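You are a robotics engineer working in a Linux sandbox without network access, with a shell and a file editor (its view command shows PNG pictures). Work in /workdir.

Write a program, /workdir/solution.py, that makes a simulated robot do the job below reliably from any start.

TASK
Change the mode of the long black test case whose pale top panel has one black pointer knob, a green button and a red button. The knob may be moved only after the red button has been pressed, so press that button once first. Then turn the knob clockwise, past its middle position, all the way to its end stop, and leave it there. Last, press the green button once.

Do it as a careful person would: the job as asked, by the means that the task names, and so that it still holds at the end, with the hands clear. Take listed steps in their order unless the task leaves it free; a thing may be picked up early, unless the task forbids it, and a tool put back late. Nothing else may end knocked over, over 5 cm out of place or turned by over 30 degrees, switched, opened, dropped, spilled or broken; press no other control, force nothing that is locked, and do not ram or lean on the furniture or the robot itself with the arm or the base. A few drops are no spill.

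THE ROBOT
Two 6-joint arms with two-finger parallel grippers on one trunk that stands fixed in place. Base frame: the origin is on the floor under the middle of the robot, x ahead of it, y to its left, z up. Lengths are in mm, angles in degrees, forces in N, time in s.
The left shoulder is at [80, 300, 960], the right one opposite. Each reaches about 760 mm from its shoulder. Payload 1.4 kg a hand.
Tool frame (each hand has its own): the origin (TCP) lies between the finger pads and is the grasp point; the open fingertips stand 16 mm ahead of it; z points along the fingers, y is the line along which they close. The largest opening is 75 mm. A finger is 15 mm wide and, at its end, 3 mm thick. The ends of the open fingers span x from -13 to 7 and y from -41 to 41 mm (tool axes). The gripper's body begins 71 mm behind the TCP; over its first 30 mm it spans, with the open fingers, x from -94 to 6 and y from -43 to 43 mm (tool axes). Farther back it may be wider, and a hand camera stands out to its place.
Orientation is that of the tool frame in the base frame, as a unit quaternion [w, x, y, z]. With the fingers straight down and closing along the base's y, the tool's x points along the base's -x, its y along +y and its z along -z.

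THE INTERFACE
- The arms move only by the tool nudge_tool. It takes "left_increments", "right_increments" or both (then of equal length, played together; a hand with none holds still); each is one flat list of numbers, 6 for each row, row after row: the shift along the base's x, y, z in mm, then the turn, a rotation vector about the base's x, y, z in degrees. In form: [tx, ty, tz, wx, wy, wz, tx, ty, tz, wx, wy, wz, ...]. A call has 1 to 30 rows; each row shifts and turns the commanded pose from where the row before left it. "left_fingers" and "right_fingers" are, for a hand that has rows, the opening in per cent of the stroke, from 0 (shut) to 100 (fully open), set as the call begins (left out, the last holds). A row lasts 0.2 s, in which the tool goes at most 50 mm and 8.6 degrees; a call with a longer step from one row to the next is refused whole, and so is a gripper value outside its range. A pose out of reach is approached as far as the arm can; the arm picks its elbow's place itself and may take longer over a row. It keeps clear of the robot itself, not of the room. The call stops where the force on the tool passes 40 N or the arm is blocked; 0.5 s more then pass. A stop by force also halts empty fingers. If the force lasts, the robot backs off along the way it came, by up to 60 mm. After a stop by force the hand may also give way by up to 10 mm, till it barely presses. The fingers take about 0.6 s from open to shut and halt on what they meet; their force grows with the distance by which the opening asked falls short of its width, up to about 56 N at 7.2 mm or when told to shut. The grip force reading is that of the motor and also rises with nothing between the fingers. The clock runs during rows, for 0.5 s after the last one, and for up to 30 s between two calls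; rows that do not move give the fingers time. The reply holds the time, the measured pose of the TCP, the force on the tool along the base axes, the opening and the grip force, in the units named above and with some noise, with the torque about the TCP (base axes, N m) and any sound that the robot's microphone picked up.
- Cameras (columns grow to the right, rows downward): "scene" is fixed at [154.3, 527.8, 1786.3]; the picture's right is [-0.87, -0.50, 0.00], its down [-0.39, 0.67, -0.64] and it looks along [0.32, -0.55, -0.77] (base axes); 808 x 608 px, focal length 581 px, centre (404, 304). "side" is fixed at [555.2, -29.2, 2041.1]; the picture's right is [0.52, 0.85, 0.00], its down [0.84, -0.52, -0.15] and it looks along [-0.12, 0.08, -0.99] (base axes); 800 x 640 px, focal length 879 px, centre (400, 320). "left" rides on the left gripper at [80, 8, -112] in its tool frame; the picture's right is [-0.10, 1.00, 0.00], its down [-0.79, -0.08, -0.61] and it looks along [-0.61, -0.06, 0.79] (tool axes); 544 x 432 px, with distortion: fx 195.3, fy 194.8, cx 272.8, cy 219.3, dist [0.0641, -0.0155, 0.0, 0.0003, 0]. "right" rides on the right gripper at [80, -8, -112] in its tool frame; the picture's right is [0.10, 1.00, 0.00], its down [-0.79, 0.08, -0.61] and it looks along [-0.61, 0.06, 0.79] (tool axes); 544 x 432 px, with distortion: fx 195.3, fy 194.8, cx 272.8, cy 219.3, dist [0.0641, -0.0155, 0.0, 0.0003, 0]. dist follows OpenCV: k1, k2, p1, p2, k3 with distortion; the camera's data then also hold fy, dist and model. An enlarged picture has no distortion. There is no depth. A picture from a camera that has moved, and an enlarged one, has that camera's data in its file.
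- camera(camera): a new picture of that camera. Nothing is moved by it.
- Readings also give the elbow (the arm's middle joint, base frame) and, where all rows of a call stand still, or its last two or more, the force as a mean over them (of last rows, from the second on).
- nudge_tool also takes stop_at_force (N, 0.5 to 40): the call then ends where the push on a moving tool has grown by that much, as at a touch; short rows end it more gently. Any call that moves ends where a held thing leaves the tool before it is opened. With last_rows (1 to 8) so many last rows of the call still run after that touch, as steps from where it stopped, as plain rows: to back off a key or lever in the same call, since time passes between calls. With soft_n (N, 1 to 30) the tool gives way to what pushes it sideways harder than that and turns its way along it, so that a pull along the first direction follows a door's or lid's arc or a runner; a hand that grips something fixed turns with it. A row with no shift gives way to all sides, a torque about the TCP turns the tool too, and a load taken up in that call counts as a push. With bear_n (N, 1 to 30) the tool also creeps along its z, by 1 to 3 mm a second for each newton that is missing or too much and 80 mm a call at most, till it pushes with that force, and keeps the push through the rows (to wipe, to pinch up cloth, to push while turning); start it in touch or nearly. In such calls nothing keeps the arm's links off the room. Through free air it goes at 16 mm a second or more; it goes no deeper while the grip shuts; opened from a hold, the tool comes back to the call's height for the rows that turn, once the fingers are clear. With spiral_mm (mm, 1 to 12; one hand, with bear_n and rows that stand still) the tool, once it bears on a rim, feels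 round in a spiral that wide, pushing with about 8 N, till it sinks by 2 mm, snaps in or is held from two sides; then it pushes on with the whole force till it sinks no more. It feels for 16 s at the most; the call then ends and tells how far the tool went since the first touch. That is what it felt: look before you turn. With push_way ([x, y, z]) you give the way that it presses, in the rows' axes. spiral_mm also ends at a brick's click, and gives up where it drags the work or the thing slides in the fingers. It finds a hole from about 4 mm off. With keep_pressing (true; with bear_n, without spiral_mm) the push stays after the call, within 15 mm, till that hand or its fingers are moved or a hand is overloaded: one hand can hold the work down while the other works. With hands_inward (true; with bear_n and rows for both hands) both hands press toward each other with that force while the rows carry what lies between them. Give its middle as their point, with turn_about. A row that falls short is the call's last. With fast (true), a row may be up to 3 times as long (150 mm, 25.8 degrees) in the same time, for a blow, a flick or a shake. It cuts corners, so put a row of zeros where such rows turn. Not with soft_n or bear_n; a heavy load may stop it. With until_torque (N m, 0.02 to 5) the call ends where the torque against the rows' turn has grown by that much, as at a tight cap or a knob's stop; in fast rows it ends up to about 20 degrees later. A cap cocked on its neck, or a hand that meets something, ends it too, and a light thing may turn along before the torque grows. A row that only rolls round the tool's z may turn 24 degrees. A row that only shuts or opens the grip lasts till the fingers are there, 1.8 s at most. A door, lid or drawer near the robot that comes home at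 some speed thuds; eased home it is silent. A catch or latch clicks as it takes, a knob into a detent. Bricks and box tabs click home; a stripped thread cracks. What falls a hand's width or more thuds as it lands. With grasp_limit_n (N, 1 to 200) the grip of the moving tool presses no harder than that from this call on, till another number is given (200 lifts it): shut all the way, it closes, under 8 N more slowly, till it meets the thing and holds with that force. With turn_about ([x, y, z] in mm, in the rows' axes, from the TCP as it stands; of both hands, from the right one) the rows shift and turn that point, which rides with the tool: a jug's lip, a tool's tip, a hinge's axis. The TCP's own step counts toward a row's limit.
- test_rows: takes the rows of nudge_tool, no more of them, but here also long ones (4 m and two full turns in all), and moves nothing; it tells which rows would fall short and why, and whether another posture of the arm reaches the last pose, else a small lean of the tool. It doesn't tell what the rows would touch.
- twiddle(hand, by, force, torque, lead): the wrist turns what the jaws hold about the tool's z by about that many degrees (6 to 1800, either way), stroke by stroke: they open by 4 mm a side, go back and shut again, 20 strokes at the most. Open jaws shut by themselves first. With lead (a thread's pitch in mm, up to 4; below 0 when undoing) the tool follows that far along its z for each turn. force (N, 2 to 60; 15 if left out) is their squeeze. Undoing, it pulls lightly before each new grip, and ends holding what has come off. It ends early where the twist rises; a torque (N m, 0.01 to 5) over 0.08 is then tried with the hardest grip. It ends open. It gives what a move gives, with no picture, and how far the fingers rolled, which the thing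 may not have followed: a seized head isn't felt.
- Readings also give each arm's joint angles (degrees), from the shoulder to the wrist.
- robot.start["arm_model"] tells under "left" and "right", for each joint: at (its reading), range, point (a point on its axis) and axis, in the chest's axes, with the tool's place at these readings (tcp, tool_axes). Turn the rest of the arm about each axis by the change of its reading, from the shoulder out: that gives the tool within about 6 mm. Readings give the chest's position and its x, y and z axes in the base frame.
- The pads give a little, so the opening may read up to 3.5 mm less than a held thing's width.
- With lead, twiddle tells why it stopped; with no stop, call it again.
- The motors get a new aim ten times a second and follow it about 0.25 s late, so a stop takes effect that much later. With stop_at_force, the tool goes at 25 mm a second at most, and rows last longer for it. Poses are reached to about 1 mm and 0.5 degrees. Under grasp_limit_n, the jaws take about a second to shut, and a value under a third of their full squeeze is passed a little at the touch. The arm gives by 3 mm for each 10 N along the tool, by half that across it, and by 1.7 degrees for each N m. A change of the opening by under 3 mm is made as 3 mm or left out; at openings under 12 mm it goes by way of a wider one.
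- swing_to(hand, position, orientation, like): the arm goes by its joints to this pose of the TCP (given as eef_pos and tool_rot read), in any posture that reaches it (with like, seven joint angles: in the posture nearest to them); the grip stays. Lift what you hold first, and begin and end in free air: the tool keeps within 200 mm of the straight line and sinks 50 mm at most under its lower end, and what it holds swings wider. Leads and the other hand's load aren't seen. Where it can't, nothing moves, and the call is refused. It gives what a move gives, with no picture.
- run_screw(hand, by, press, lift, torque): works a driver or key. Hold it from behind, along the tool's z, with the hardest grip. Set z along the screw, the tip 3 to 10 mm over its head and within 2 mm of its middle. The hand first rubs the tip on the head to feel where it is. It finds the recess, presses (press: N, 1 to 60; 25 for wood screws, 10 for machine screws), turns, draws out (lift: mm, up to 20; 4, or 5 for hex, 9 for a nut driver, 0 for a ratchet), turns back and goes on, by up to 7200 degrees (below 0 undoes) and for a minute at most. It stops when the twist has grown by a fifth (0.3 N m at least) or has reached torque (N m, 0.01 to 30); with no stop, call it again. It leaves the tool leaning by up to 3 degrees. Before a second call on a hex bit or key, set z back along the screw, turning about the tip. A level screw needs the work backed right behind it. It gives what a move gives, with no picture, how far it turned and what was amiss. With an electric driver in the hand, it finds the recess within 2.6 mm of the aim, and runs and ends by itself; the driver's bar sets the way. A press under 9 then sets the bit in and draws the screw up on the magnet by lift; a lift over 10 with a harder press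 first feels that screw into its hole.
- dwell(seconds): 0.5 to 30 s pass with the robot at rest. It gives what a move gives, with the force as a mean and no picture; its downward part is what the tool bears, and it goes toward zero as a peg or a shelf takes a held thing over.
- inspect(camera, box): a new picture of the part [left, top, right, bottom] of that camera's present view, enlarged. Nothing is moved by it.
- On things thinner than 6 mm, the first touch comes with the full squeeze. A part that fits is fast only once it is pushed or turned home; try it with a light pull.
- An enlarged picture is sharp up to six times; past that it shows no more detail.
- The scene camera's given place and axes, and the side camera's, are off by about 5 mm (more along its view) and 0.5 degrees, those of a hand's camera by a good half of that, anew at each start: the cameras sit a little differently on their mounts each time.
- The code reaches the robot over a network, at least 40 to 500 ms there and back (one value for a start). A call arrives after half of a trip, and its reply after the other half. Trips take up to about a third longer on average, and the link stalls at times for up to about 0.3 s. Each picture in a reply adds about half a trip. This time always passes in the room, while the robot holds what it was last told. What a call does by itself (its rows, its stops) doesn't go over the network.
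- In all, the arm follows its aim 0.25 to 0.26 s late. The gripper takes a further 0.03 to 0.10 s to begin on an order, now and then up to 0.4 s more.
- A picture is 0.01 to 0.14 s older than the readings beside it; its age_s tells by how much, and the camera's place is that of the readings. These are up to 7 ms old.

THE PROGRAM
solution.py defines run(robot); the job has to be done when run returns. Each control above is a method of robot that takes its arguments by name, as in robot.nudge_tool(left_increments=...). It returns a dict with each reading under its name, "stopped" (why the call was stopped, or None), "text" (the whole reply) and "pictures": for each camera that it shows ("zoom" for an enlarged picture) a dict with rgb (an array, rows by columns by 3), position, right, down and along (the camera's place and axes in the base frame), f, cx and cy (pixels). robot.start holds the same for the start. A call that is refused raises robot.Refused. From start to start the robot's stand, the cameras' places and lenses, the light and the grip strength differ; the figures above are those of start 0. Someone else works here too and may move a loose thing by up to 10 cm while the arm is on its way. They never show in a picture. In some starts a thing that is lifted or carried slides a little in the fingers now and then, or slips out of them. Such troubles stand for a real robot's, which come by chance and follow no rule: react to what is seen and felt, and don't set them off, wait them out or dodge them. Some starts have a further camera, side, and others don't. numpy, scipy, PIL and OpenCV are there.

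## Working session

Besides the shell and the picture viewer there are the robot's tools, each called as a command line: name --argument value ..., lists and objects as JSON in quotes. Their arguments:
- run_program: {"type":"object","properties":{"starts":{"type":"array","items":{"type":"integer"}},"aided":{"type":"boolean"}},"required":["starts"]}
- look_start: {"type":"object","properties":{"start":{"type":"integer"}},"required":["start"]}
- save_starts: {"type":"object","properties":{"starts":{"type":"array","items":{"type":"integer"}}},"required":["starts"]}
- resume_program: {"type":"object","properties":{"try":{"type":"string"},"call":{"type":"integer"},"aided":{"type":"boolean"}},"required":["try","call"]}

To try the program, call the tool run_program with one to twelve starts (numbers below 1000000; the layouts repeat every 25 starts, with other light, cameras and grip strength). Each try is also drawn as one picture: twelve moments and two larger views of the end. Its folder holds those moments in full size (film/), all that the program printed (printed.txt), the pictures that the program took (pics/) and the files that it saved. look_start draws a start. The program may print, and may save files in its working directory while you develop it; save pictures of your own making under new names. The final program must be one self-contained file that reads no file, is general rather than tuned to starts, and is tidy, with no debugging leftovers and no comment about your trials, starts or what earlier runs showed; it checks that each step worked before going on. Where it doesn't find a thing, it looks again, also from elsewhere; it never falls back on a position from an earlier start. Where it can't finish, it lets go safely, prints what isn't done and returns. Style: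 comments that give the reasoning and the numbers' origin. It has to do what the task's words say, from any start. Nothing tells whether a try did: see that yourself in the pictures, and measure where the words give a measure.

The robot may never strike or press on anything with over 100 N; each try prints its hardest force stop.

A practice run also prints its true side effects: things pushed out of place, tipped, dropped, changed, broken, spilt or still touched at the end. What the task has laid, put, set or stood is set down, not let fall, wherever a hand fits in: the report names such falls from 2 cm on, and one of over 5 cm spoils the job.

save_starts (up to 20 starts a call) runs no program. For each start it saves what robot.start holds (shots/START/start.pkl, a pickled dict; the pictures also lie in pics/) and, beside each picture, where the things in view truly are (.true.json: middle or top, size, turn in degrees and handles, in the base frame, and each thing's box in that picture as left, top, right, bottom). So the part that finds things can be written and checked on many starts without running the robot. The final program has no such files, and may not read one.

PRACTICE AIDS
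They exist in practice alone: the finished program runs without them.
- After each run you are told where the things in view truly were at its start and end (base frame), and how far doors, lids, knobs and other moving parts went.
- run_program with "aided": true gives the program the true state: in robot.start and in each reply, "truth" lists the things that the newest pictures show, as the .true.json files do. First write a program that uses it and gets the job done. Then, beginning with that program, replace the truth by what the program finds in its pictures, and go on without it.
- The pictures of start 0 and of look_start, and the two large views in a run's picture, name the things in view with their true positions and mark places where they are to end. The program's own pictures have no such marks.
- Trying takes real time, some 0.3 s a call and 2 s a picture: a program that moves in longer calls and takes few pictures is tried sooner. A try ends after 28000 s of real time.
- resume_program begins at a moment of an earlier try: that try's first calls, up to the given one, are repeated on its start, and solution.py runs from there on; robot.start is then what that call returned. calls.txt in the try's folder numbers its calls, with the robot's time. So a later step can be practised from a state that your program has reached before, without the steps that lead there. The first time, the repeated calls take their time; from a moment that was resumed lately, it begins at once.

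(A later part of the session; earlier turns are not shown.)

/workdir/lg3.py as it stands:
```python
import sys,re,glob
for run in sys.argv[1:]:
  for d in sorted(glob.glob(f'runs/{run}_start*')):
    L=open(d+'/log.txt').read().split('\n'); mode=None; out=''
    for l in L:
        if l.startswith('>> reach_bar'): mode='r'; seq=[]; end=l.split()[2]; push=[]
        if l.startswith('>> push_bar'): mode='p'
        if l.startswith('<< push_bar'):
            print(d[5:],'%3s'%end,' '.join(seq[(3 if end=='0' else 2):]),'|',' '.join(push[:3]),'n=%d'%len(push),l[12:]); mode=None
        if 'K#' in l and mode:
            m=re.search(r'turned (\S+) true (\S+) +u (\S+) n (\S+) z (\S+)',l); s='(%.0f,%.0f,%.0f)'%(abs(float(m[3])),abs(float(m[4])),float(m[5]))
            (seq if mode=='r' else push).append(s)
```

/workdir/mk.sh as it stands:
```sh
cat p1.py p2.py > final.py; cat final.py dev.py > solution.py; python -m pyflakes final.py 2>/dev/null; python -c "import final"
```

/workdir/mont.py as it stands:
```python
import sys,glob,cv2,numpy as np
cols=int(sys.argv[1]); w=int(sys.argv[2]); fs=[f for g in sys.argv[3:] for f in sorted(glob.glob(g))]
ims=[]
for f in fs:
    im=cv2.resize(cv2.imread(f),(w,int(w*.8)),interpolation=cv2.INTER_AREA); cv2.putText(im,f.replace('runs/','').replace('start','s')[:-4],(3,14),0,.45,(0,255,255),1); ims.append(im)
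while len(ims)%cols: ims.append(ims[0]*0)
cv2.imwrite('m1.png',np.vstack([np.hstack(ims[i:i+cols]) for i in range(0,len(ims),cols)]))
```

run_program --starts '[100,153,206,259,312,365,418,471,524,577,630,683]' --aided false

```text
start 100: the program ran to its end; ended at 144 s after 105 calls; force stops 0; side effects: none; picture: runs/022_start100/film.png
truly, at the start (base frame, mm): loop injection set stop button middle [580.0, -80.0, 1097.0], slid to -0.0 (shut 0.0, open 3.0); loop injection set mode dial middle [590.0, 120.0, 1101.0], turned to 0.0 degrees (shut 0.0, open 100.0); loop injection set start button middle [580.0, -20.0, 1097.0], slid to -0.0 (shut 0.0, open 3.0); data card stand middle [400.0, -350.0, 944.0], turned -90.0 degrees; mica test capacitor middle [430.0, -650.0, 901.0], turned -90.0 degrees; mica test capacitor middle [500.0, -650.0, 901.0], turned -90.0 degrees; far console wide bay left door middle [369.0, 279.0, 470.0], turned to 0.0 degrees (shut 0.0, open 105.0)
truly, at the end (base frame, mm): loop injection set stop button middle [580.0, -80.0, 1097.0], slid to -0.0 (shut 0.0, open 3.0); loop injection set mode dial middle [590.0, 120.0, 1101.0], turned to 100.0 degrees (shut 0.0, open 100.0); loop injection set start button middle [580.0, -20.0, 1097.0], slid to -0.0 (shut 0.0, open 3.0); data card stand middle [400.0, -350.0, 944.0], turned -90.0 degrees
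truly, parts that move: loop injection set stop button slides from 0 (shut) to 3 (open) mm: -0 at the start, -0 to 3 on the way, -0 at the end; loop injection set mode dial turns from 0 (shut) to 100 (open) degrees: 0 at the start, 0 to 100 on the way, 100 at the end; loop injection set start button slides from 0 (shut) to 3 (open) mm: -0 at the start, -0 to 3 on the way, -0 at the end; far console wide bay left door turns from 0 (shut) to 105 (open) degrees: 0 at the start, 0 to 0 on the way, 0 at the end; loop injection set power switch turns from 0 (shut) to 50 (open) degrees: -0 at the start, -0 to -0 on the way, -0 at the end

start 153: the program ran to its end; ended at 120 s after 112 calls; force stops 0; side effects: none; picture: runs/022_start153/film.png
truly, at the start (base frame, mm): loop injection set stop button middle [580.0, -80.0, 1097.0], slid to -0.0 (shut 0.0, open 3.0); loop injection set mode dial middle [590.0, 120.0, 1101.0], turned to 0.0 degrees (shut 0.0, open 100.0); loop injection set start button middle [580.0, -20.0, 1097.0], slid to -0.0 (shut 0.0, open 3.0); data card stand middle [400.0, -350.0, 944.0], turned -90.0 degrees; mica test capacitor middle [430.0, -650.0, 901.0], turned -90.0 degrees; mica test capacitor middle [500.0, -650.0, 901.0], turned -90.0 degrees; far console wide bay left door middle [369.0, 279.0, 470.0], turned to 0.0 degrees (shut 0.0, open 105.0)
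truly, at the end (base frame, mm): loop injection set stop button middle [580.0, -80.0, 1097.0], slid to -0.0 (shut 0.0, open 3.0); loop injection set mode dial middle [590.0, 120.0, 1101.0], turned to 100.0 degrees (shut 0.0, open 100.0); loop injection set start button middle [580.0, -20.0, 1097.0], slid to -0.0 (shut 0.0, open 3.0); data card stand middle [400.0, -350.0, 944.0], turned -90.0 degrees
truly, parts that move: loop injection set stop button slides from 0 (shut) to 3 (open) mm: -0 at the start, -0 to 3 on the way, -0 at the end; loop injection set mode dial turns from 0 (shut) to 100 (open) degrees: 0 at the start, 0 to 100 on the way, 100 at the end; loop injection set start button slides from 0 (shut) to 3 (open) mm: -0 at the start, -0 to 3 on the way, -0 at the end; far console wide bay left door turns from 0 (shut) to 105 (open) degrees: 0 at the start, 0 to 0 on the way, 0 at the end; loop injection set power switch turns from 0 (shut) to 50 (open) degrees: -0 at the start, -0 to -0 on the way, -0 at the end

start 206: the program ran to its end; ended at 124 s after 115 calls; force stops 0; side effects: none; picture: runs/022_start206/film.png
truly, at the start (base frame, mm): loop injection set stop button middle [580.0, -80.0, 1097.0], slid to -0.0 (shut 0.0, open 3.0); loop injection set mode dial middle [590.0, 120.0, 1101.0], turned to 0.0 degrees (shut 0.0, open 100.0); loop injection set start button middle [580.0, -20.0, 1097.0], slid to -0.0 (shut 0.0, open 3.0); data card stand middle [400.0, -350.0, 944.0], turned -90.0 degrees; mica test capacitor middle [430.0, -650.0, 901.0], turned -90.0 degrees; mica test capacitor middle [500.0, -650.0, 901.0], turned -90.0 degrees; far console wide bay left door middle [369.0, 279.0, 470.0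], turned to 0.0 degrees (shut 0.0, open 105.0)
truly, at the end (base frame, mm): loop injection set stop button middle [580.0, -80.0, 1097.0], slid to -0.0 (shut 0.0, open 3.0); loop injection set mode dial middle [590.0, 120.0, 1101.0], turned to 100.0 degrees (shut 0.0, open 100.0); loop injection set start button middle [580.0, -20.0, 1097.0], slid to -0.0 (shut 0.0, open 3.0); data card stand middle [400.0, -350.0, 944.0], turned -90.0 degrees
truly, parts that move: loop injection set stop button slides from 0 (shut) to 3 (open) mm: -0 at the start, -0 to 3 on the way, -0 at the end; loop injection set mode dial turns from 0 (shut) to 100 (open) degrees: 0 at the start, 0 to 100 on the way, 100 at the end; loop injection set start button slides from 0 (shut) to 3 (open) mm: -0 at the start, -0 to 3 on the way, -0 at the end; far console wide bay left door turns from 0 (shut) to 105 (open) degrees: 0 at the start, 0 to 0 on the way, 0 at the end; loop injection set power switch turns from 0 (shut) to 50 (open) degrees: -0 at the start, -0 to -0 on the way, -0 at the end

start 259: the program ran to its end; ended at 201 s after 216 calls; force stops 0; side effects: none; picture: runs/022_start259/film.png
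truly, at the start (base frame, mm): loop injection set stop button middle [580.0, -80.0, 1097.0], slid to -0.0 (shut 0.0, open 3.0); loop injection set mode dial middle [590.0, 120.0, 1101.0], turned to 0.0 degrees (shut 0.0, open 100.0); loop injection set start button middle [580.0, -20.0, 1097.0], slid to -0.0 (shut 0.0, open 3.0); data card stand middle [400.0, -350.0, 944.0], turned -90.0 degrees; mica test capacitor middle [430.0, -650.0, 901.0], turned -90.0 degrees; mica test capacitor middle [500.0, -650.0, 901.0], turned -90.0 degrees; far console wide bay left door middle [369.0, 279.0, 470.0], turned to 0.0 degrees (shut 0.0, open 105.0)
truly, at the end (base frame, mm): loop injection set stop button middle [580.0, -80.0, 1097.0], slid to -0.0 (shut 0.0, open 3.0); loop injection set mode dial middle [590.0, 120.0, 1101.0], turned to 100.0 degrees (shut 0.0, open 100.0); loop injection set start button middle [580.0, -20.0, 1097.0], slid to -0.0 (shut 0.0, open 3.0); data card stand middle [400.0, -350.0, 944.0], turned -90.0 degrees
truly, parts that move: loop injection set stop button slides from 0 (shut) to 3 (open) mm: -0 at the start, -0 to 3 on the way, -0 at the end; loop injection set mode dial turns from 0 (shut) to 100 (open) degrees: 0 at the start, 0 to 100 on the way, 100 at the end; loop injection set start button slides from 0 (shut) to 3 (open) mm: -0 at the start, -0 to 3 on the way, -0 at the end; far console wide bay left door turns from 0 (shut) to 105 (open) degrees: 0 at the start, 0 to 0 on the way, 0 at the end; loop injection set power switch turns from 0 (shut) to 50 (open) degrees: -0 at the start, -0 to -0 on the way, -0 at the end

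start 312: the program ran to its end; ended at 123 s after 101 calls; force stops 0; side effects: none; picture: runs/022_start312/film.png
truly, at the start (base frame, mm): loop injection set stop button middle [530.0, -30.0, 1097.0], slid to -0.0 (shut 0.0, open 3.0); loop injection set mode dial middle [540.0, 170.0, 1101.0], turned to 0.0 degrees (shut 0.0, open 100.0); loop injection set start button middle [530.0, 30.0, 1097.0], slid to -0.0 (shut 0.0, open 3.0); data card stand middle [350.0, -300.0, 944.0], turned -90.0 degrees; mica test capacitor middle [380.0, -600.0, 901.0], turned -90.0 degrees; mica test capacitor middle [450.0, -600.0, 901.0], turned -90.0 degrees; flight case lid middle [600.0, -550.0, 1110.0], turned -180.0 degrees
truly, at the end (base frame, mm): loop injection set stop button middle [530.0, -30.0, 1097.0], slid to -0.0 (shut 0.0, open 3.0); loop injection set mode dial middle [540.0, 170.0, 1101.0], turned to 100.0 degrees (shut 0.0, open 100.0); loop injection set start button middle [530.0, 30.0, 1097.0], slid to -0.0 (shut 0.0, open 3.0); data card stand middle [350.0, -300.0, 944.0], turned -90.0 degrees; flight case lid middle [600.0, -550.0, 1110.0], turned -180.0 degrees
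truly, parts that move: loop injection set stop button slides from 0 (shut) to 3 (open) mm: -0 at the start, -0 to 3 on the way, -0 at the end; loop injection set mode dial turns from 0 (shut) to 100 (open) degrees: 0 at the start, 0 to 100 on the way, 100 at the end; loop injection set start button slides from 0 (shut) to 3 (open) mm: -0 at the start, -0 to 3 on the way, -0 at the end; loop injection set power switch turns from 0 (shut) to 50 (open) degrees: -0 at the start, -0 to -0 on the way, -0 at the end

start 365: the program ran to its end; ended at 148 s after 127 calls; force stops 0; side effects: none; picture: runs/022_start365/film.png
truly, at the start (base frame, mm): loop injection set stop button middle [530.0, -80.0, 1097.0], slid to -0.0 (shut 0.0, open 3.0); loop injection set mode dial middle [540.0, 120.0, 1101.0], turned to 0.0 degrees (shut 0.0, open 100.0); loop injection set start button middle [530.0, -20.0, 1097.0], slid to -0.0 (shut 0.0, open 3.0); data card stand middle [350.0, -350.0, 944.0], turned -90.0 degrees; mica test capacitor middle [380.0, -650.0, 901.0], turned -90.0 degrees; mica test capacitor middle [450.0, -650.0, 901.0], turned -90.0 degrees; flight case lid middle [600.0, -600.0, 1110.0], turned -180.0 degrees
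truly, at the end (base frame, mm): loop injection set stop button middle [530.0, -80.0, 1097.0], slid to -0.0 (shut 0.0, open 3.0); loop injection set mode dial middle [540.0, 120.0, 1101.0], turned to 100.0 degrees (shut 0.0, open 100.0); loop injection set start button middle [530.0, -20.0, 1097.0], slid to -0.0 (shut 0.0, open 3.0); data card stand middle [350.0, -350.0, 944.0], turned -90.0 degrees
truly, parts that move: loop injection set stop button slides from 0 (shut) to 3 (open) mm: -0 at the start, -0 to 3 on the way, -0 at the end; loop injection set mode dial turns from 0 (shut) to 100 (open) degrees: 0 at the start, 0 to 100 on the way, 100 at the end; loop injection set start button slides from 0 (shut) to 3 (open) mm: -0 at the start, -0 to 3 on the way, -0 at the end; loop injection set power switch turns from 0 (shut) to 50 (open) degrees: -0 at the start, -0 to -0 on the way, -0 at the end

start 418: the program ran to its end; ended at 108 s after 103 calls; force stops 0; side effects: none; picture: runs/022_start418/film.png
truly, at the start (base frame, mm): loop injection set stop button middle [530.0, -80.0, 1097.0], slid to -0.0 (shut 0.0, open 3.0); loop injection set mode dial middle [540.0, 120.0, 1101.0], turned to 0.0 degrees (shut 0.0, open 100.0); loop injection set start button middle [530.0, -20.0, 1097.0], slid to -0.0 (shut 0.0, open 3.0); data card stand middle [350.0, -350.0, 944.0], turned -90.0 degrees; mica test capacitor middle [380.0, -650.0, 901.0], turned -90.0 degrees; flight case lid middle [600.0, -600.0, 1110.0], turned -180.0 degrees
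truly, at the end (base frame, mm): loop injection set stop button middle [530.0, -80.0, 1097.0], slid to -0.0 (shut 0.0, open 3.0); loop injection set mode dial middle [540.0, 120.0, 1101.0], turned to 100.0 degrees (shut 0.0, open 100.0); loop injection set start button middle [530.0, -20.0, 1097.0], slid to -0.0 (shut 0.0, open 3.0); data card stand middle [350.0, -350.0, 944.0], turned -90.0 degrees
truly, parts that move: loop injection set stop button slides from 0 (shut) to 3 (open) mm: -0 at the start, -0 to 3 on the way, -0 at the end; loop injection set mode dial turns from 0 (shut) to 100 (open) degrees: 0 at the start, 0 to 100 on the way, 100 at the end; loop injection set start button slides from 0 (shut) to 3 (open) mm: -0 at the start, -0 to 3 on the way, -0 at the end; loop injection set power switch turns from 0 (shut) to 50 (open) degrees: -0 at the start, -0 to -0 on the way, -0 at the end

start 471: the program ran to its end; ended at 111 s after 105 calls; force stops 0; side effects: none; picture: runs/022_start471/film.png
truly, at the start (base frame, mm): loop injection set stop button middle [530.0, -80.0, 1097.0], slid to -0.0 (shut 0.0, open 3.0); loop injection set mode dial middle [540.0, 120.0, 1101.0], turned to 0.0 degrees (shut 0.0, open 100.0); loop injection set start button middle [530.0, -20.0, 1097.0], slid to -0.0 (shut 0.0, open 3.0); data card stand middle [350.0, -350.0, 944.0], turned -90.0 degrees; mica test capacitor middle [380.0, -650.0, 901.0], turned -90.0 degrees; mica test capacitor middle [450.0, -650.0, 901.0], turned -90.0 degrees; flight case lid middle [600.0, -600.0, 1110.0], turned -180.0 degrees
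truly, at the end (base frame, mm): loop injection set stop button middle [530.0, -80.0, 1097.0], slid to -0.0 (shut 0.0, open 3.0); loop injection set mode dial middle [540.0, 120.0, 1101.0], turned to 100.0 degrees (shut 0.0, open 100.0); loop injection set start button middle [530.0, -20.0, 1097.0], slid to -0.0 (shut 0.0, open 3.0); data card stand middle [350.0, -350.0, 944.0], turned -90.0 degrees
truly, parts that move: loop injection set stop button slides from 0 (shut) to 3 (open) mm: -0 at the start, -0 to 3 on the way, -0 at the end; loop injection set mode dial turns from 0 (shut) to 100 (open) degrees: 0 at the start, 0 to 100 on the way, 100 at the end; loop injection set start button slides from 0 (shut) to 3 (open) mm: -0 at the start, -0 to 3 on the way, -0 at the end; loop injection set power switch turns from 0 (shut) to 50 (open) degrees: -0 at the start, -0 to -0 on the way, -0 at the end

start 524: the program ran to its end; ended at 107 s after 101 calls; force stops 0; side effects: none; picture: runs/022_start524/film.png
truly, at the start (base frame, mm): loop injection set stop button middle [530.0, -80.0, 1097.0], slid to -0.0 (shut 0.0, open 3.0); loop injection set mode dial middle [540.0, 120.0, 1101.0], turned to 0.0 degrees (shut 0.0, open 100.0); loop injection set start button middle [530.0, -20.0, 1097.0], slid to -0.0 (shut 0.0, open 3.0); data card stand middle [350.0, -350.0, 944.0], turned -90.0 degrees; mica test capacitor middle [380.0, -650.0, 901.0], turned -90.0 degrees; mica test capacitor middle [450.0, -650.0, 901.0], turned -90.0 degrees; flight case lid middle [600.0, -600.0, 1110.0], turned -180.0 degrees
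truly, at the end (base frame, mm): loop injection set stop button middle [530.0, -80.0, 1097.0], slid to -0.0 (shut 0.0, open 3.0); loop injection set mode dial middle [540.0, 120.0, 1101.0], turned to 100.0 degrees (shut 0.0, open 100.0); loop injection set start button middle [530.0, -20.0, 1097.0], slid to -0.0 (shut 0.0, open 3.0); data card stand middle [350.0, -350.0, 944.0], turned -90.0 degrees
truly, parts that move: loop injection set stop button slides from 0 (shut) to 3 (open) mm: -0 at the start, -0 to 3 on the way, -0 at the end; loop injection set mode dial turns from 0 (shut) to 100 (open) degrees: 0 at the start, 0 to 100 on the way, 100 at the end; loop injection set start button slides from 0 (shut) to 3 (open) mm: -0 at the start, -0 to 3 on the way, -0 at the end; loop injection set power switch turns from 0 (shut) to 50 (open) degrees: -0 at the start, -0 to -0 on the way, -0 at the end

start 577: the program ran to its end; ended at 133 s after 101 calls; force stops 0; side effects: none; picture: runs/022_start577/film.png
truly, at the start (base frame, mm): loop injection set stop button middle [530.0, -80.0, 1097.0], slid to -0.0 (shut 0.0, open 3.0); loop injection set mode dial middle [540.0, 120.0, 1101.0], turned to 0.0 degrees (shut 0.0, open 100.0); loop injection set start button middle [530.0, -20.0, 1097.0], slid to -0.0 (shut 0.0, open 3.0); data card stand middle [350.0, -350.0, 944.0], turned -90.0 degrees; mica test capacitor middle [380.0, -650.0, 901.0], turned -90.0 degrees; mica test capacitor middle [450.0, -650.0, 901.0], turned -90.0 degrees; flight case lid middle [600.0, -600.0, 1110.0], turned -180.0 degrees
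truly, at the end (base frame, mm): loop injection set stop button middle [530.0, -80.0, 1097.0], slid to -0.0 (shut 0.0, open 3.0); loop injection set mode dial middle [540.0, 120.0, 1101.0], turned to 100.0 degrees (shut 0.0, open 100.0); loop injection set start button middle [530.0, -20.0, 1097.0], slid to -0.0 (shut 0.0, open 3.0); data card stand middle [350.0, -350.0, 944.0], turned -90.0 degrees
truly, parts that move: loop injection set stop button slides from 0 (shut) to 3 (open) mm: -0 at the start, -0 to 3 on the way, -0 at the end; loop injection set mode dial turns from 0 (shut) to 100 (open) degrees: 0 at the start, 0 to 100 on the way, 100 at the end; loop injection set start button slides from 0 (shut) to 3 (open) mm: -0 at the start, -0 to 3 on the way, -0 at the end; loop injection set power switch turns from 0 (shut) to 50 (open) degrees: -0 at the start, -0 to -0 on the way, -0 at the end

start 630: the program ran to its end; ended at 133 s after 127 calls; force stops 0; side effects: none; picture: runs/022_start630/film.png
truly, at the start (base frame, mm): loop injection set stop button middle [530.0, -80.0, 1097.0], slid to -0.0 (shut 0.0, open 3.0); loop injection set mode dial middle [540.0, 120.0, 1101.0], turned to 0.0 degrees (shut 0.0, open 100.0); loop injection set start button middle [530.0, -20.0, 1097.0], slid to -0.0 (shut 0.0, open 3.0); data card stand middle [350.0, -350.0, 944.0], turned -90.0 degrees; mica test capacitor middle [380.0, -650.0, 901.0], turned -90.0 degrees; mica test capacitor middle [450.0, -650.0, 901.0], turned -90.0 degrees; flight case lid middle [600.0, -600.0, 1110.0], turned -180.0 degrees
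truly, at the end (base frame, mm): loop injection set stop button middle [530.0, -80.0, 1097.0], slid to -0.0 (shut 0.0, open 3.0); loop injection set mode dial middle [540.0, 120.0, 1101.0], turned to 100.0 degrees (shut 0.0, open 100.0); loop injection set start button middle [530.0, -20.0, 1097.0], slid to -0.0 (shut 0.0, open 3.0); data card stand middle [350.0, -350.0, 944.0], turned -90.0 degrees
truly, parts that move: loop injection set stop button slides from 0 (shut) to 3 (open) mm: -0 at the start, -0 to 3 on the way, -0 at the end; loop injection set mode dial turns from 0 (shut) to 100 (open) degrees: 0 at the start, 0 to 100 on the way, 100 at the end; loop injection set start button slides from 0 (shut) to 3 (open) mm: -0 at the start, -0 to 3 on the way, -0 at the end

start 683: the program ran to its end; ended at 126 s after 129 calls; force stops 0; side effects: none; picture: runs/022_start683/film.png
truly, at the start (base frame, mm): loop injection set stop button middle [530.0, -80.0, 1097.0], slid to -0.0 (shut 0.0, open 3.0); loop injection set mode dial middle [540.0, 120.0, 1101.0], turned to 0.0 degrees (shut 0.0, open 100.0); loop injection set start button middle [530.0, -20.0, 1097.0], slid to -0.0 (shut 0.0, open 3.0); data card stand middle [350.0, -350.0, 944.0], turned -90.0 degrees; mica test capacitor middle [380.0, -650.0, 901.0], turned -90.0 degrees; mica test capacitor middle [450.0, -650.0, 901.0], turned -90.0 degrees; flight case lid middle [600.0, -600.0, 1110.0], turned -180.0 degrees
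truly, at the end (base frame, mm): loop injection set stop button middle [530.0, -80.0, 1097.0], slid to -0.0 (shut 0.0, open 3.0); loop injection set mode dial middle [540.0, 120.0, 1101.0], turned to 100.0 degrees (shut 0.0, open 100.0); loop injection set start button middle [530.0, -20.0, 1097.0], slid to -0.0 (shut 0.0, open 3.0); data card stand middle [350.0, -350.0, 944.0], turned -90.0 degrees
truly, parts that move: loop injection set stop button slides from 0 (shut) to 3 (open) mm: -0 at the start, -0 to 3 on the way, -0 at the end; loop injection set mode dial turns from 0 (shut) to 100 (open) degrees: 0 at the start, 0 to 100 on the way, 100 at the end; loop injection set start button slides from 0 (shut) to 3 (open) mm: -0 at the start, -0 to 3 on the way, -0 at the end; loop injection set power switch turns from 0 (shut) to 50 (open) degrees: -0 at the start, -0 to -0 on the way, -0 at the end
```

```bash
cd /workdir; for d in runs/022_start*; do echo "$d printed: $(wc -c < $d/printed.txt)"; done; ls runs/022_start259; ls runs/022_start259/pics | head -5; ls runs/022_start259/pics | wc -l; cut -c1-200 runs/022_start259/calls.txt | head -30; grep -c -i click runs/022_start*/calls.txt
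```

```text
runs/022_start100 printed: 0
runs/022_start153 printed: 0
runs/022_start206 printed: 0
runs/022_start259 printed: 0
runs/022_start312 printed: 0
runs/022_start365 printed: 0
runs/022_start418 printed: 0
runs/022_start471 printed: 0
runs/022_start524 printed: 0
runs/022_start577 printed: 0
runs/022_start630 printed: 0
runs/022_start683 printed: 0
calls.txt
film
film.png
pics
printed.txt
solution.py
000_left.json
000_left.png
000_right.json
000_right.png
000_scene.json
196
1 1.0 s nudge_tool
2 2.7 s nudge_tool
3 4.8 s nudge_tool
4 6.2 s nudge_tool
5 6.2 s inspect
6 8.0 s nudge_tool
7 8.1 s inspect
8 9.1 s nudge_tool
9 10.8 s nudge_tool
10 12.6 s nudge_tool
11 13.9 s nudge_tool
12 14.0 s inspect
13 15.8 s nudge_tool
14 15.8 s inspect
15 16.6 s nudge_tool
16 16.7 s camera
17 20.6 s nudge_tool
18 20.6 s inspect
19 20.8 s inspect
20 22.0 s nudge_tool
21 22.1 s inspect
22 23.7 s nudge_tool
23 24.9 s nudge_tool
24 24.9 s inspect
25 26.1 s nudge_tool
26 26.2 s inspect
27 29.0 s nudge_tool
28 30.8 s nudge_tool
29 32.3 s nudge_tool
30 35.7 s nudge_tool
runs/022_start100/calls.txt:0
runs/022_start153/calls.txt:0
runs/022_start206/calls.txt:0
runs/022_start259/calls.txt:0
runs/022_start312/calls.txt:0
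runs/022_start365/calls.txt:0
runs/022_start418/calls.txt:0
runs/022_start471/calls.txt:0
runs/022_start524/calls.txt:0
runs/022_start577/calls.txt:0
runs/022_start630/calls.txt:0
runs/022_start683/calls.txt:0
```

View /workdir/runs/022_start259/film.png

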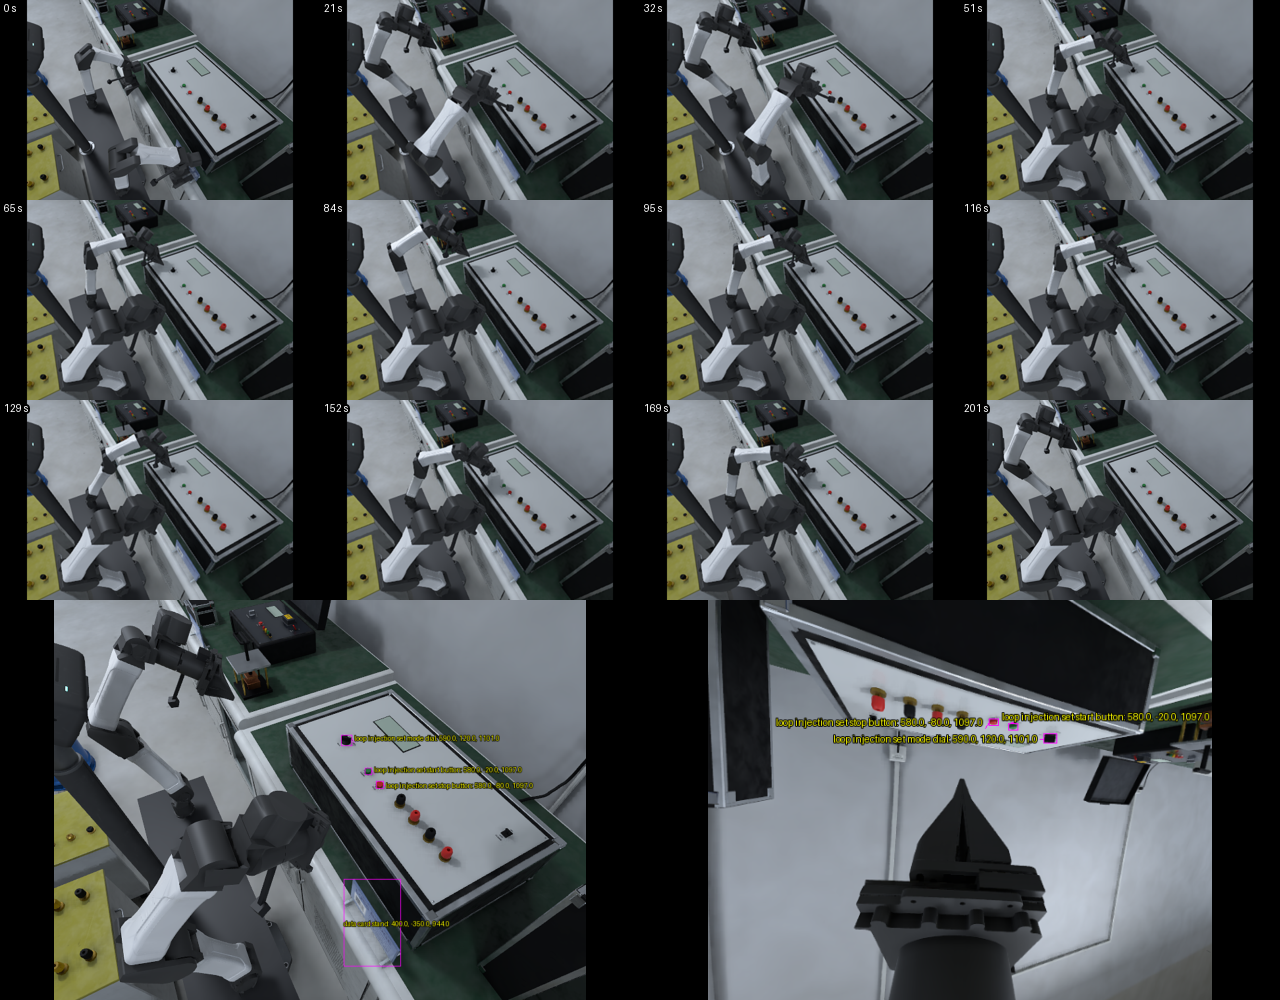

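```bash
cd /workdir; ls runs/022_start259/pics | grep png | tr '\n' ' '; cat runs/022_start259/pics/$(ls runs/022_start259/pics | grep json | sed -n 30p); for d in runs/022_start*; do echo "$d surveys: $(grep -c camera $d/calls.txt)"; done
```

```text
000_left.png 000_right.png 000_scene.png 000_side.png 006_zoom.png 008_zoom.png 014_zoom.png 016_zoom.png 018_side.png 021_zoom.png 022_zoom.png 024_zoom.png 027_zoom.png 030_zoom.png 037_side.png 040_zoom.png 042_zoom.png 044_zoom.png 046_zoom.png 049_zoom.png 051_zoom.png 053_zoom.png 055_zoom.png 057_zoom.png 062_zoom.png 066_side.png 068_zoom.png 070_zoom.png 073_zoom.png 075_zoom.png 077_zoom.png 079_zoom.png 081_zoom.png 084_zoom.png 086_zoom.png 091_zoom.png 094_side.png 097_zoom.png 099_zoom.png 101_zoom.png 103_zoom.png 106_zoom.png 108_zoom.png 110_zoom.png 112_zoom.png 114_zoom.png 119_zoom.png 123_side.png 125_zoom.png 127_zoom.png 130_zoom.png 132_zoom.png 134_zoom.png 136_zoom.png 138_zoom.png 141_zoom.png 143_zoom.png 145_zoom.png 147_zoom.png 149_zoom.png 152_zoom.png 154_zoom.png 156_zoom.png 158_zoom.png 160_zoom.png 163_zoom.png 165_zoom.png 167_zoom.png 169_zoom.png 171_zoom.png 174_zoom.png 176_zoom.png 180_zoom.png 184_side.png 186_zoom.png 189_zoom.png 191_zoom.png 193_zoom.png 195_zoom.png 197_zoom.png 199_zoom.png 202_zoom.png 204_zoom.png 206_zoom.png 208_zoom.png 210_zoom.png 212_zoom.png 215_zoom.png 217_zoom.png 219_zoom.png 221_zoom.png 224_zoom.png 228_side.png 230_zoom.png 231_zoom.png 233_zoom.png 236_zoom.png 239_zoom.png {"position": [440.3, 131.5, 1188.2], "right": [-0.4799, 0.445, -0.7561], "down": [0.0172, 0.8664, 0.499], "along": [0.8772, 0.2264, -0.4235], "f": 1048.3, "cx": 376.9, "cy": 539.9, "age_s": 0.014}runs/022_start100 surveys: 4
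runs/022_start153 surveys: 4
runs/022_start206 surveys: 4
runs/022_start259 surveys: 7
runs/022_start312 surveys: 4
runs/022_start365 surveys: 4
runs/022_start418 surveys: 4
runs/022_start471 surveys: 4
runs/022_start524 surveys: 4
runs/022_start577 surveys: 4
runs/022_start630 surveys: 4
runs/022_start683 surveys: 4
```

```bash
cd /workdir; python mont.py 8 230 'runs/022_start259/pics/04[4-9]_zoom.png' 'runs/022_start259/pics/0[5-9]?_zoom.png' 'runs/022_start259/pics/1[0-8]?_zoom.png'
```

```text
(no output)
```

View /workdir/m1.png

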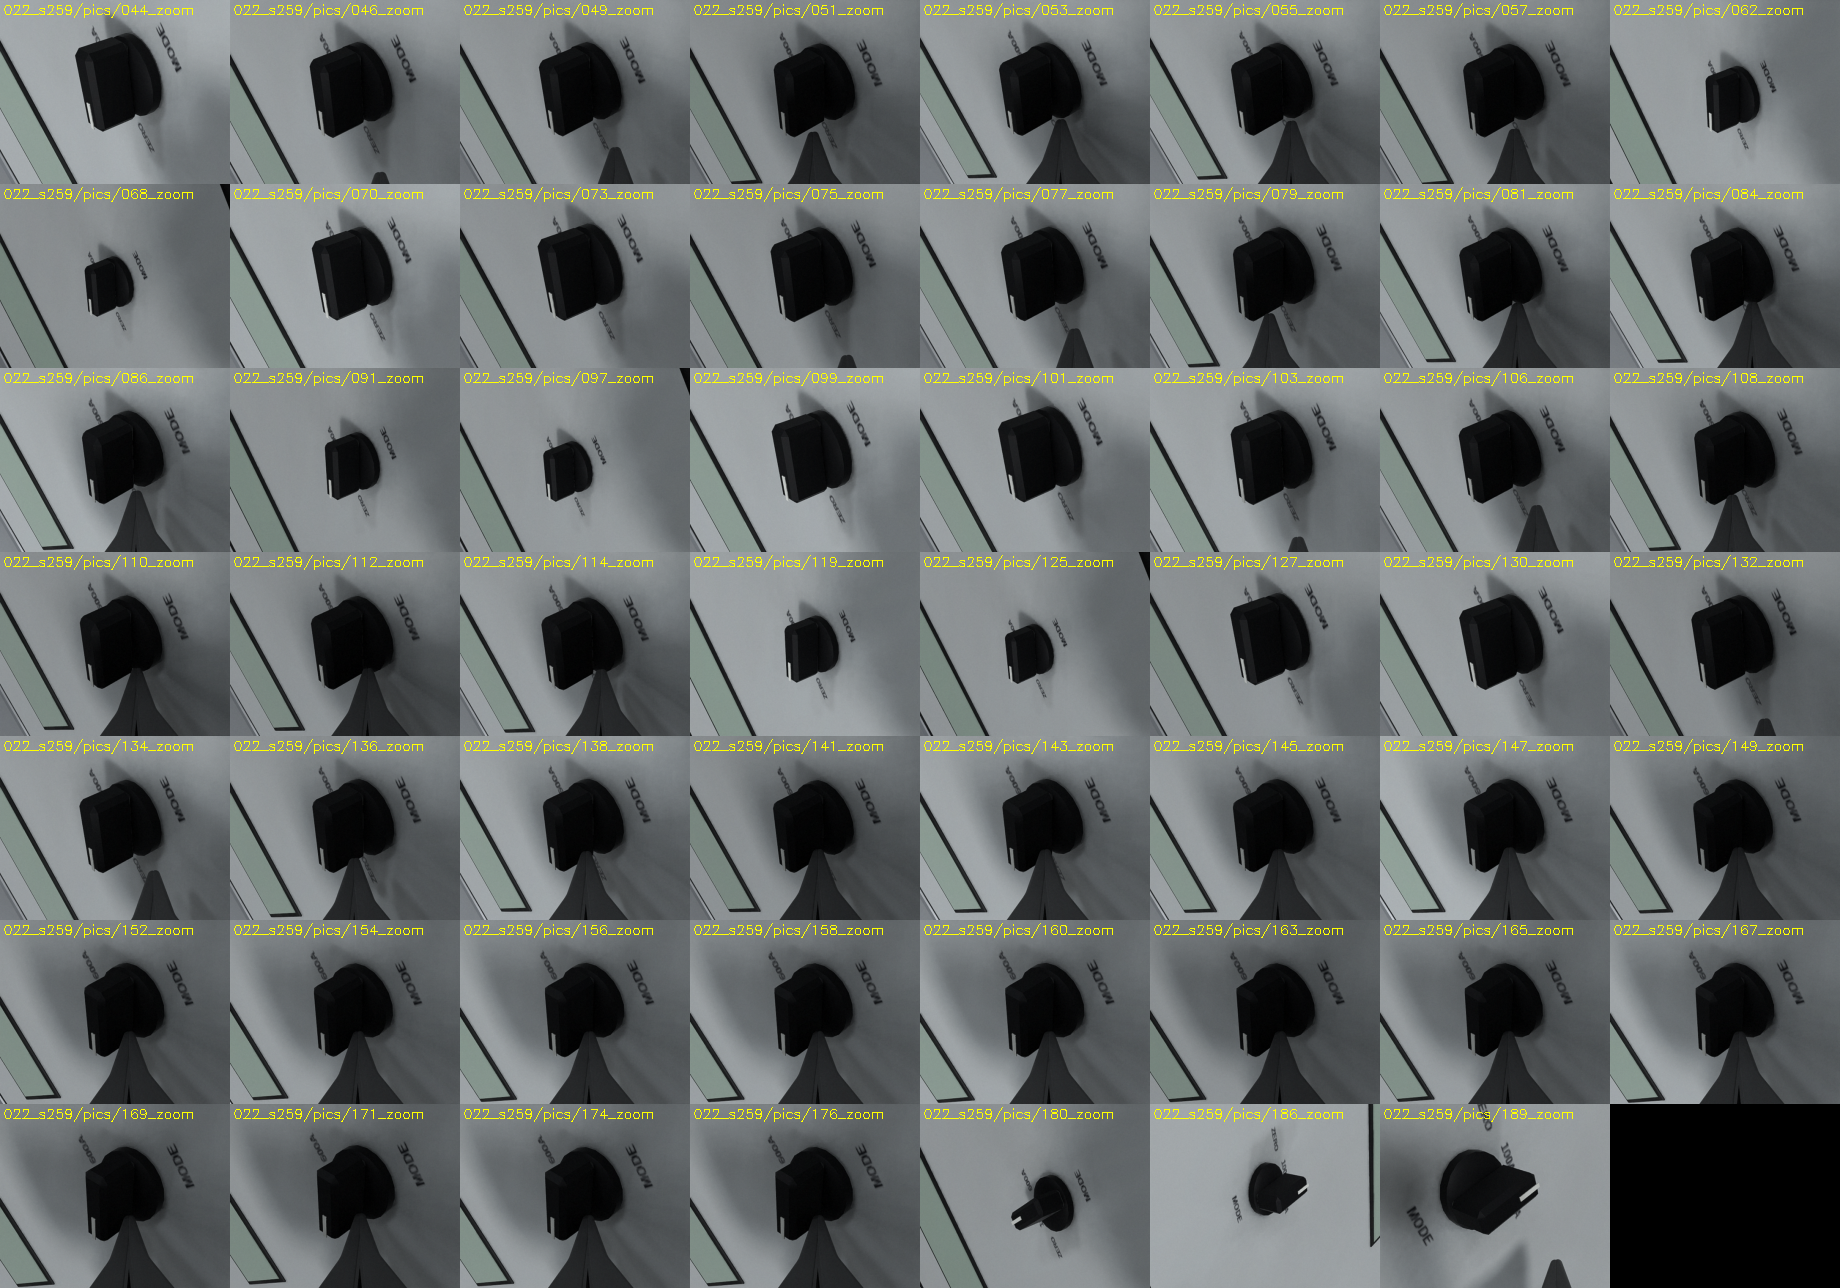

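```bash
cd /workdir; cp final.py final_022.py; cp p2.py p2_022.py; cp p1.py p1_022.py; sh mk.sh
```

```text
(no output)
```

run_program --starts '[259,630,683]' --aided true

```text
start 259: the program ran to its end; ended at 133 s after 135 calls; force stops 0; side effects: none; picture: runs/023_start259/film.png
truly, at the start (base frame, mm): loop injection set stop button middle [580.0, -80.0, 1097.0], slid to -0.0 (shut 0.0, open 3.0); loop injection set mode dial middle [590.0, 120.0, 1101.0], turned to 0.0 degrees (shut 0.0, open 100.0); loop injection set start button middle [580.0, -20.0, 1097.0], slid to -0.0 (shut 0.0, open 3.0); data card stand middle [400.0, -350.0, 944.0], turned -90.0 degrees; mica test capacitor middle [430.0, -650.0, 901.0], turned -90.0 degrees; mica test capacitor middle [500.0, -650.0, 901.0], turned -90.0 degrees; far console wide bay left door middle [369.0, 279.0, 470.0], turned to 0.0 degrees (shut 0.0, open 105.0)
truly, at the end (base frame, mm): loop injection set stop button middle [580.0, -80.0, 1097.0], slid to -0.0 (shut 0.0, open 3.0); loop injection set mode dial middle [590.0, 120.0, 1101.0], turned to 100.0 degrees (shut 0.0, open 100.0); loop injection set start button middle [580.0, -20.0, 1097.0], slid to -0.0 (shut 0.0, open 3.0); data card stand middle [400.0, -350.0, 944.0], turned -90.0 degrees
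truly, parts that move: loop injection set stop button slides from 0 (shut) to 3 (open) mm: -0 at the start, -0 to 3 on the way, -0 at the end; loop injection set mode dial turns from 0 (shut) to 100 (open) degrees: 0 at the start, 0 to 100 on the way, 100 at the end; loop injection set start button slides from 0 (shut) to 3 (open) mm: -0 at the start, -0 to 3 on the way, -0 at the end; far console wide bay left door turns from 0 (shut) to 105 (open) degrees: 0 at the start, 0 to 0 on the way, 0 at the end; loop injection set power switch turns from 0 (shut) to 50 (open) degrees: -0 at the start, -0 to -0 on the way, -0 at the end

start 630: the program ran to its end; ended at 130 s after 123 calls; force stops 0; side effects: none; picture: runs/023_start630/film.png
truly, at the start (base frame, mm): loop injection set stop button middle [530.0, -80.0, 1097.0], slid to -0.0 (shut 0.0, open 3.0); loop injection set mode dial middle [540.0, 120.0, 1101.0], turned to 0.0 degrees (shut 0.0, open 100.0); loop injection set start button middle [530.0, -20.0, 1097.0], slid to -0.0 (shut 0.0, open 3.0); data card stand middle [350.0, -350.0, 944.0], turned -90.0 degrees; mica test capacitor middle [380.0, -650.0, 901.0], turned -90.0 degrees; mica test capacitor middle [450.0, -650.0, 901.0], turned -90.0 degrees; flight case lid middle [600.0, -600.0, 1110.0], turned -180.0 degrees
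truly, at the end (base frame, mm): loop injection set stop button middle [530.0, -80.0, 1097.0], slid to -0.0 (shut 0.0, open 3.0); loop injection set mode dial middle [540.0, 120.0, 1101.0], turned to 100.0 degrees (shut 0.0, open 100.0); loop injection set start button middle [530.0, -20.0, 1097.0], slid to -0.0 (shut 0.0, open 3.0); data card stand middle [350.0, -350.0, 944.0], turned -90.0 degrees; loop injection set middle [620.0, -80.0, 1007.0], turned -90.0 degrees
truly, parts that move: loop injection set stop button slides from 0 (shut) to 3 (open) mm: -0 at the start, -0 to 3 on the way, -0 at the end; loop injection set mode dial turns from 0 (shut) to 100 (open) degrees: 0 at the start, 0 to 100 on the way, 100 at the end; loop injection set start button slides from 0 (shut) to 3 (open) mm: -0 at the start, -0 to 3 on the way, -0 at the end

start 683: the program ran to its end; ended at 126 s after 127 calls; force stops 0; side effects: none; picture: runs/023_start683/film.png
truly, at the start (base frame, mm): loop injection set stop button middle [530.0, -80.0, 1097.0], slid to -0.0 (shut 0.0, open 3.0); loop injection set mode dial middle [540.0, 120.0, 1101.0], turned to 0.0 degrees (shut 0.0, open 100.0); loop injection set start button middle [530.0, -20.0, 1097.0], slid to -0.0 (shut 0.0, open 3.0); data card stand middle [350.0, -350.0, 944.0], turned -90.0 degrees; mica test capacitor middle [380.0, -650.0, 901.0], turned -90.0 degrees; mica test capacitor middle [450.0, -650.0, 901.0], turned -90.0 degrees; flight case lid middle [600.0, -600.0, 1110.0], turned -180.0 degrees
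truly, at the end (base frame, mm): loop injection set stop button middle [530.0, -80.0, 1097.0], slid to -0.0 (shut 0.0, open 3.0); loop injection set mode dial middle [540.0, 120.0, 1101.0], turned to 100.0 degrees (shut 0.0, open 100.0); loop injection set start button middle [530.0, -20.0, 1097.0], slid to -0.0 (shut 0.0, open 3.0); data card stand middle [350.0, -350.0, 944.0], turned -90.0 degrees
truly, parts that move: loop injection set stop button slides from 0 (shut) to 3 (open) mm: -0 at the start, -0 to 3 on the way, -0 at the end; loop injection set mode dial turns from 0 (shut) to 100 (open) degrees: 0 at the start, 0 to 100 on the way, 100 at the end; loop injection set start button slides from 0 (shut) to 3 (open) mm: -0 at the start, -0 to 3 on the way, -0 at the end; loop injection set power switch turns from 0 (shut) to 50 (open) degrees: -0 at the start, -0 to -0 on the way, -0 at the end
```

```bash
cd /workdir; python lg3.py 023; sh lg2.sh 023 | cut -c1-330; grep "<< tip" runs/023*/log.txt; grep -n "" runs/023_start259/log.txt | sed -n '/>> reach_bar 0/,/<< push_bar/p' | cut -c1-160; echo; grep -h "<< steepest" runs/023_start259/log.txt
```

```text
023_start259   0 (11,24,17) (12,10,13) | (12,6,15) (12,6,11) (12,7,12) n=11 slipped
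023_start259 180 (7,12,27) (7,12,9) | (8,9,10) (8,9,10) (8,10,9) n=15 there
023_start630   0 (11,24,18) (10,12,11) | (11,7,14) (11,7,13) (11,7,13) n=8 slipped
023_start630 180 (8,11,26) (6,11,10) (7,14,10) | (9,8,11) (9,9,12) (9,9,12) n=12 there
023_start683   0 (10,25,18) (13,12,11) | (12,6,12) (11,6,12) (11,6,11) n=11 slipped
023_start683 180 (5,14,22) (6,14,6) (8,14,7) (8,13,14) | (7,8,15) (7,8,15) (7,9,15) n=10 there
== runs/023_start259
 press red lean 50 [5.8 5. 22.9] [-0.9 1.5 14.3] <click> d [-14.3 -11.2 -72.3] got [ -0.7 -3.2 -18. ] F [2.5, 2.3, 7.5] el 74.5
 push_bar 0 13.0 46.0: -0(12,6,15) -0(12,6,11) -0(12,7,12) -0(12,7,11) -0(12,7,11) 0(12,6,11) 1(12,6,11) 1(12,7,12) 1(12,7,12) 2(12,7,12) 2(11,7,12) fly[ 21.8 -26.4 17.5] <click> -> slipped
 push_bar 180 8.0 96.0: 49(8,9,10) 50(8,9,10) 50(8,10,9) 50(8,10,9) 50(8,10,10) 50(8,10,10) 50(8,11,9) 50(8,11,10) 50(8,11,10) 50(8,11,10) 50(8,11,10) 51(8,11,9) 51(8,10,10) 51(8,11,10) <click> 99(6,7,10) -> there
 press green lean 54 [2.2 9.1 19.7] [-2.2 2.1 17.3] [0.3 -0.4 13. ] <click> d [-14.4 -10.7 -70.9] got [ -1.5 -1.4 -15.3] F [3.1, 2.9, 6.0] el 73.8
== runs/023_start630
 press red lean 48 [5.2 0.1 23.1] [1.5 -1. 15.9] <click> d [-16.2 -9.4 -73.9] got [ -2.9 -1.2 -17.8] F [1.4, 1.7, 8.5] el 77.3
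 push_bar 0 13.0 46.0: 0(11,7,14) 0(11,7,13) 1(11,7,13) 1(11,7,12) 1(11,7,12) 2(12,7,13) 3(12,7,12) 6(11,7,12) fly[ 17.8 -11.9 4.6] <click> -> slipped
 push_bar 180 8.0 96.0: 55(9,8,11) 55(9,9,12) 55(9,9,12) 54(9,9,12) 55(9,9,11) 55(8,10,11) 55(9,10,12) 55(9,10,12) 55(9,10,11) 55(9,11,11) 55(8,10,12) <click> 100(5,7,11) -> there
 press green lean 54 [10.4 1.2 21.9] [-0. -0.2 14.3] <click> d [-13.6 -11.5 -72.4] got [ -2.2 -2.7 -15.3] F [1.5, 1.9, 6.9] el 80.0
== runs/023_start683
 press red lean 48 [3.6 2.2 29.8] [1.3 0.1 17. ] <click> d [-16.1 -10.4 -75. ] got [ -0. -1.3 -20.5] F [1.6, 0.9, 7.7] el 84.8
 push_bar 0 13.0 46.0: -0(12,6,12) -0(11,6,12) -0(11,6,11) -0(11,6,11) 0(12,6,12) 0(12,6,12) 1(12,6,12) 1(12,6,12) 2(12,6,12) 2(12,6,12) 4(12,6,12) fly[ 26.9 -26.5 17.8] <click> -> slipped
 push_bar 180 8.0 96.0: 56(7,8,15) 56(7,8,15) 56(7,9,15) 56(7,9,15) 56(7,9,15) 56(7,9,15) 56(7,10,15) 56(7,10,15) 56(7,10,15) <click> 100(5,6,14) -> there
 press green lean 48 [5.8 4.1 22. ] [-0.2 -0.7 15.4] <click> d [-13.5 -11.1 -73.3] got [ 0.1 -0.7 -18.8] F [2.2, 2.8, 8.6] el 75.9
runs/023_start259/log.txt:<< tip [ 3.7  0.7 20.3]
runs/023_start259/log.txt:<< tip [ 1.7 -2.9 22.7]
runs/023_start630/log.txt:<< tip [ 4.9 -0.8 15.2]
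runs/023_start630/log.txt:<< tip [ 4.1 -3.7 18.7]
runs/023_start683/log.txt:<< tip [ 3.9  0.3 15.6]
runs/023_start683/log.txt:<< tip [ 4.9 -4.8 16.5]
45:>> reach_bar 0 11.0
46:>> steepest_axes -26.570368165347254 -85
47:<< steepest_axes lean 50
48:42.0 l d [ 74.1   0.6 -74.5] got [ 73.2  -2.7 -77.6] F [-5.7, -0.3, -3.6] el 69.7 
49:     K#11 turned 0.2 true 0.0  u 6.1 n 76.5 z 35.1 [ 599.6  119.2 1089.9]
50:43.2 l d [ 16.2 -10.   -6.1] got [15.7 -8.3 -8. ] F [-5.4, 0.8, -3.9] el 66.4 
51:     K#12 turned 0.5 true 0.0  u 12.1 n 59.6 z 27.1 [ 598.4  117.1 1089.9]
52:44.7 l d [ 14.1 -15.4  -4.9] got [ 14.2 -15.2  -4.3] F [-2.3, 0.7, -0.6] el 63.2 
53:     K#13 turned 0.2 true 0.0  u 10.1 n 38.9 z 22.6 [ 598.4  117.2 1090.1]
54:45.8 l d [11.7 -9.6 -5.8] got [11.6 -9.  -6. ] F [-6.1, 2.0, -4.0] el 60.2 
55:     K#14 turned -0.0 true 0.0  u 10.8 n 24.3 z 16.6 [ 598.7  117.2 1090. ]
56:47.0 l d [10.5 -8.7 -4.6] got [11.8 -9.  -3.4] F [-7.0, 0.8, -4.7] el 56.9 
57:     K#15 turned -0.1 true 0.0  u 11.7 n 9.5 z 13.2 [ 598.6  117.2 1090. ]
58:>> push_bar 0 13.0 46.0
59:48.6 l d [ 3.3 -5.3  0.5] got [ 2.4 -2.   1.8] F [-7.2, 2.8, -3.7] el 55.2 
60:     K#16 turned -0.3 true 0.0  u 11.9 n 6.4 z 15.0 [ 598.5  117.  1090. ]
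61:50.0 l d [ 2.  -2.5 -0.1] got [ 0.3  0.  -3.6] F [-7.1, 2.5, -3.6] el 54.4 
62:     K#17 turned -0.2 true 0.1  u 12.4 n 6.2 z 11.3 [ 598.4  116.8 1090.2]
63:51.4 l d [ 1.8 -2.9  2.3] got [ 0.  -0.1  0.4] F [-8.7, 3.4, -3.9] el 52.0 
64:     K#18 turned -0.1 true 0.1  u 12.3 n 6.7 z 11.6 [ 598.8  116.4 1090.2]
65:52.9 l d [ 2.3 -3.   1.9] got [-0.2 -0.4 -0.6] F [-10.2, 4.0, -3.6] el 49.2 
66:     K#19 turned -0.2 true 0.1  u 11.7 n 6.6 z 11.0 [ 598.9  116.5 1090.2]
67:54.3 l d [ 2.3 -2.2  2.2] got [ 0.1 -0.1 -0.2] F [-9.9, 4.6, -3.7] el 47.4 
68:     K#20 turned -0.1 true 0.2  u 11.6 n 6.7 z 11.1 [ 599.   116.5 1089.9]
69:55.7 l d [ 2.4 -2.4  1.9] got [ 0.1 -0.2  0. ] F [-9.8, 4.4, -3.9] el 44.2 
70:     K#21 turned 0.5 true 0.7  u 11.9 n 6.4 z 11.2 [ 598.7  116.3 1089.8]
71:57.1 l d [ 1.7 -2.9  2.1] got [ 0.1 -0.3  0. ] F [-9.6, 5.8, -4.3] el 41.1 
72:     K#22 turned 0.8 true 0.9  u 11.6 n 6.5 z 11.2 [ 599.   116.2 1089.8]
73:58.5 l d [ 2.5 -2.7  2.1] got [-0.  -0.1  0.1] F [-11.2, 6.2, -3.0] el 38.4 
74:     K#23 turned 0.9 true 1.1  u 11.6 n 6.7 z 11.6 [ 599.2  116.  1089.7]
75:59.9 l d [ 2.3 -2.6  1.7] got [ 0.1 -0.2 -0.1] F [-11.0, 6.2, -2.5] el 34.9 
76:     K#24 turned 1.2 true 1.5  u 11.5 n 6.7 z 11.5 [ 599.2  115.8 1089.7]
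77:61.3 l d [ 2.2 -2.8  1.9] got [ 0.3 -0.2 -0.1] F [-9.9, 7.1, -2.4] el 31.0 
78:     K#25 turned 1.9 true 2.2  u 11.6 n 6.7 z 11.5 [ 599.3  115.7 1089.6]
79:62.6 l d [ 2.  -3.2  1.8] got [ 0.1 -0.2  0. ] F [-9.9, 7.0, -0.7] el 25.1 
80:     K#26 turned 2.3 true 2.6  u 11.3 n 6.7 z 11.6 [ 599.5  115.7 1089.5]
81:64.1 l d [ 2.3 -2.7  1.8] got [ 21.8 -26.4  17.5] F [-7.3, 1.5, -3.2] el 26.8 ['heard: click']
82:65.6 l d [-5.6  7.7  1.7] got [-0.8  1.7  0. ] F [-0.5, -0.5, -1.8] el 27.8 
83:<< push_bar slipped

<< steepest_axes lean 50
<< steepest_axes lean 50
<< steepest_axes lean 50
<< steepest_axes lean 54
```

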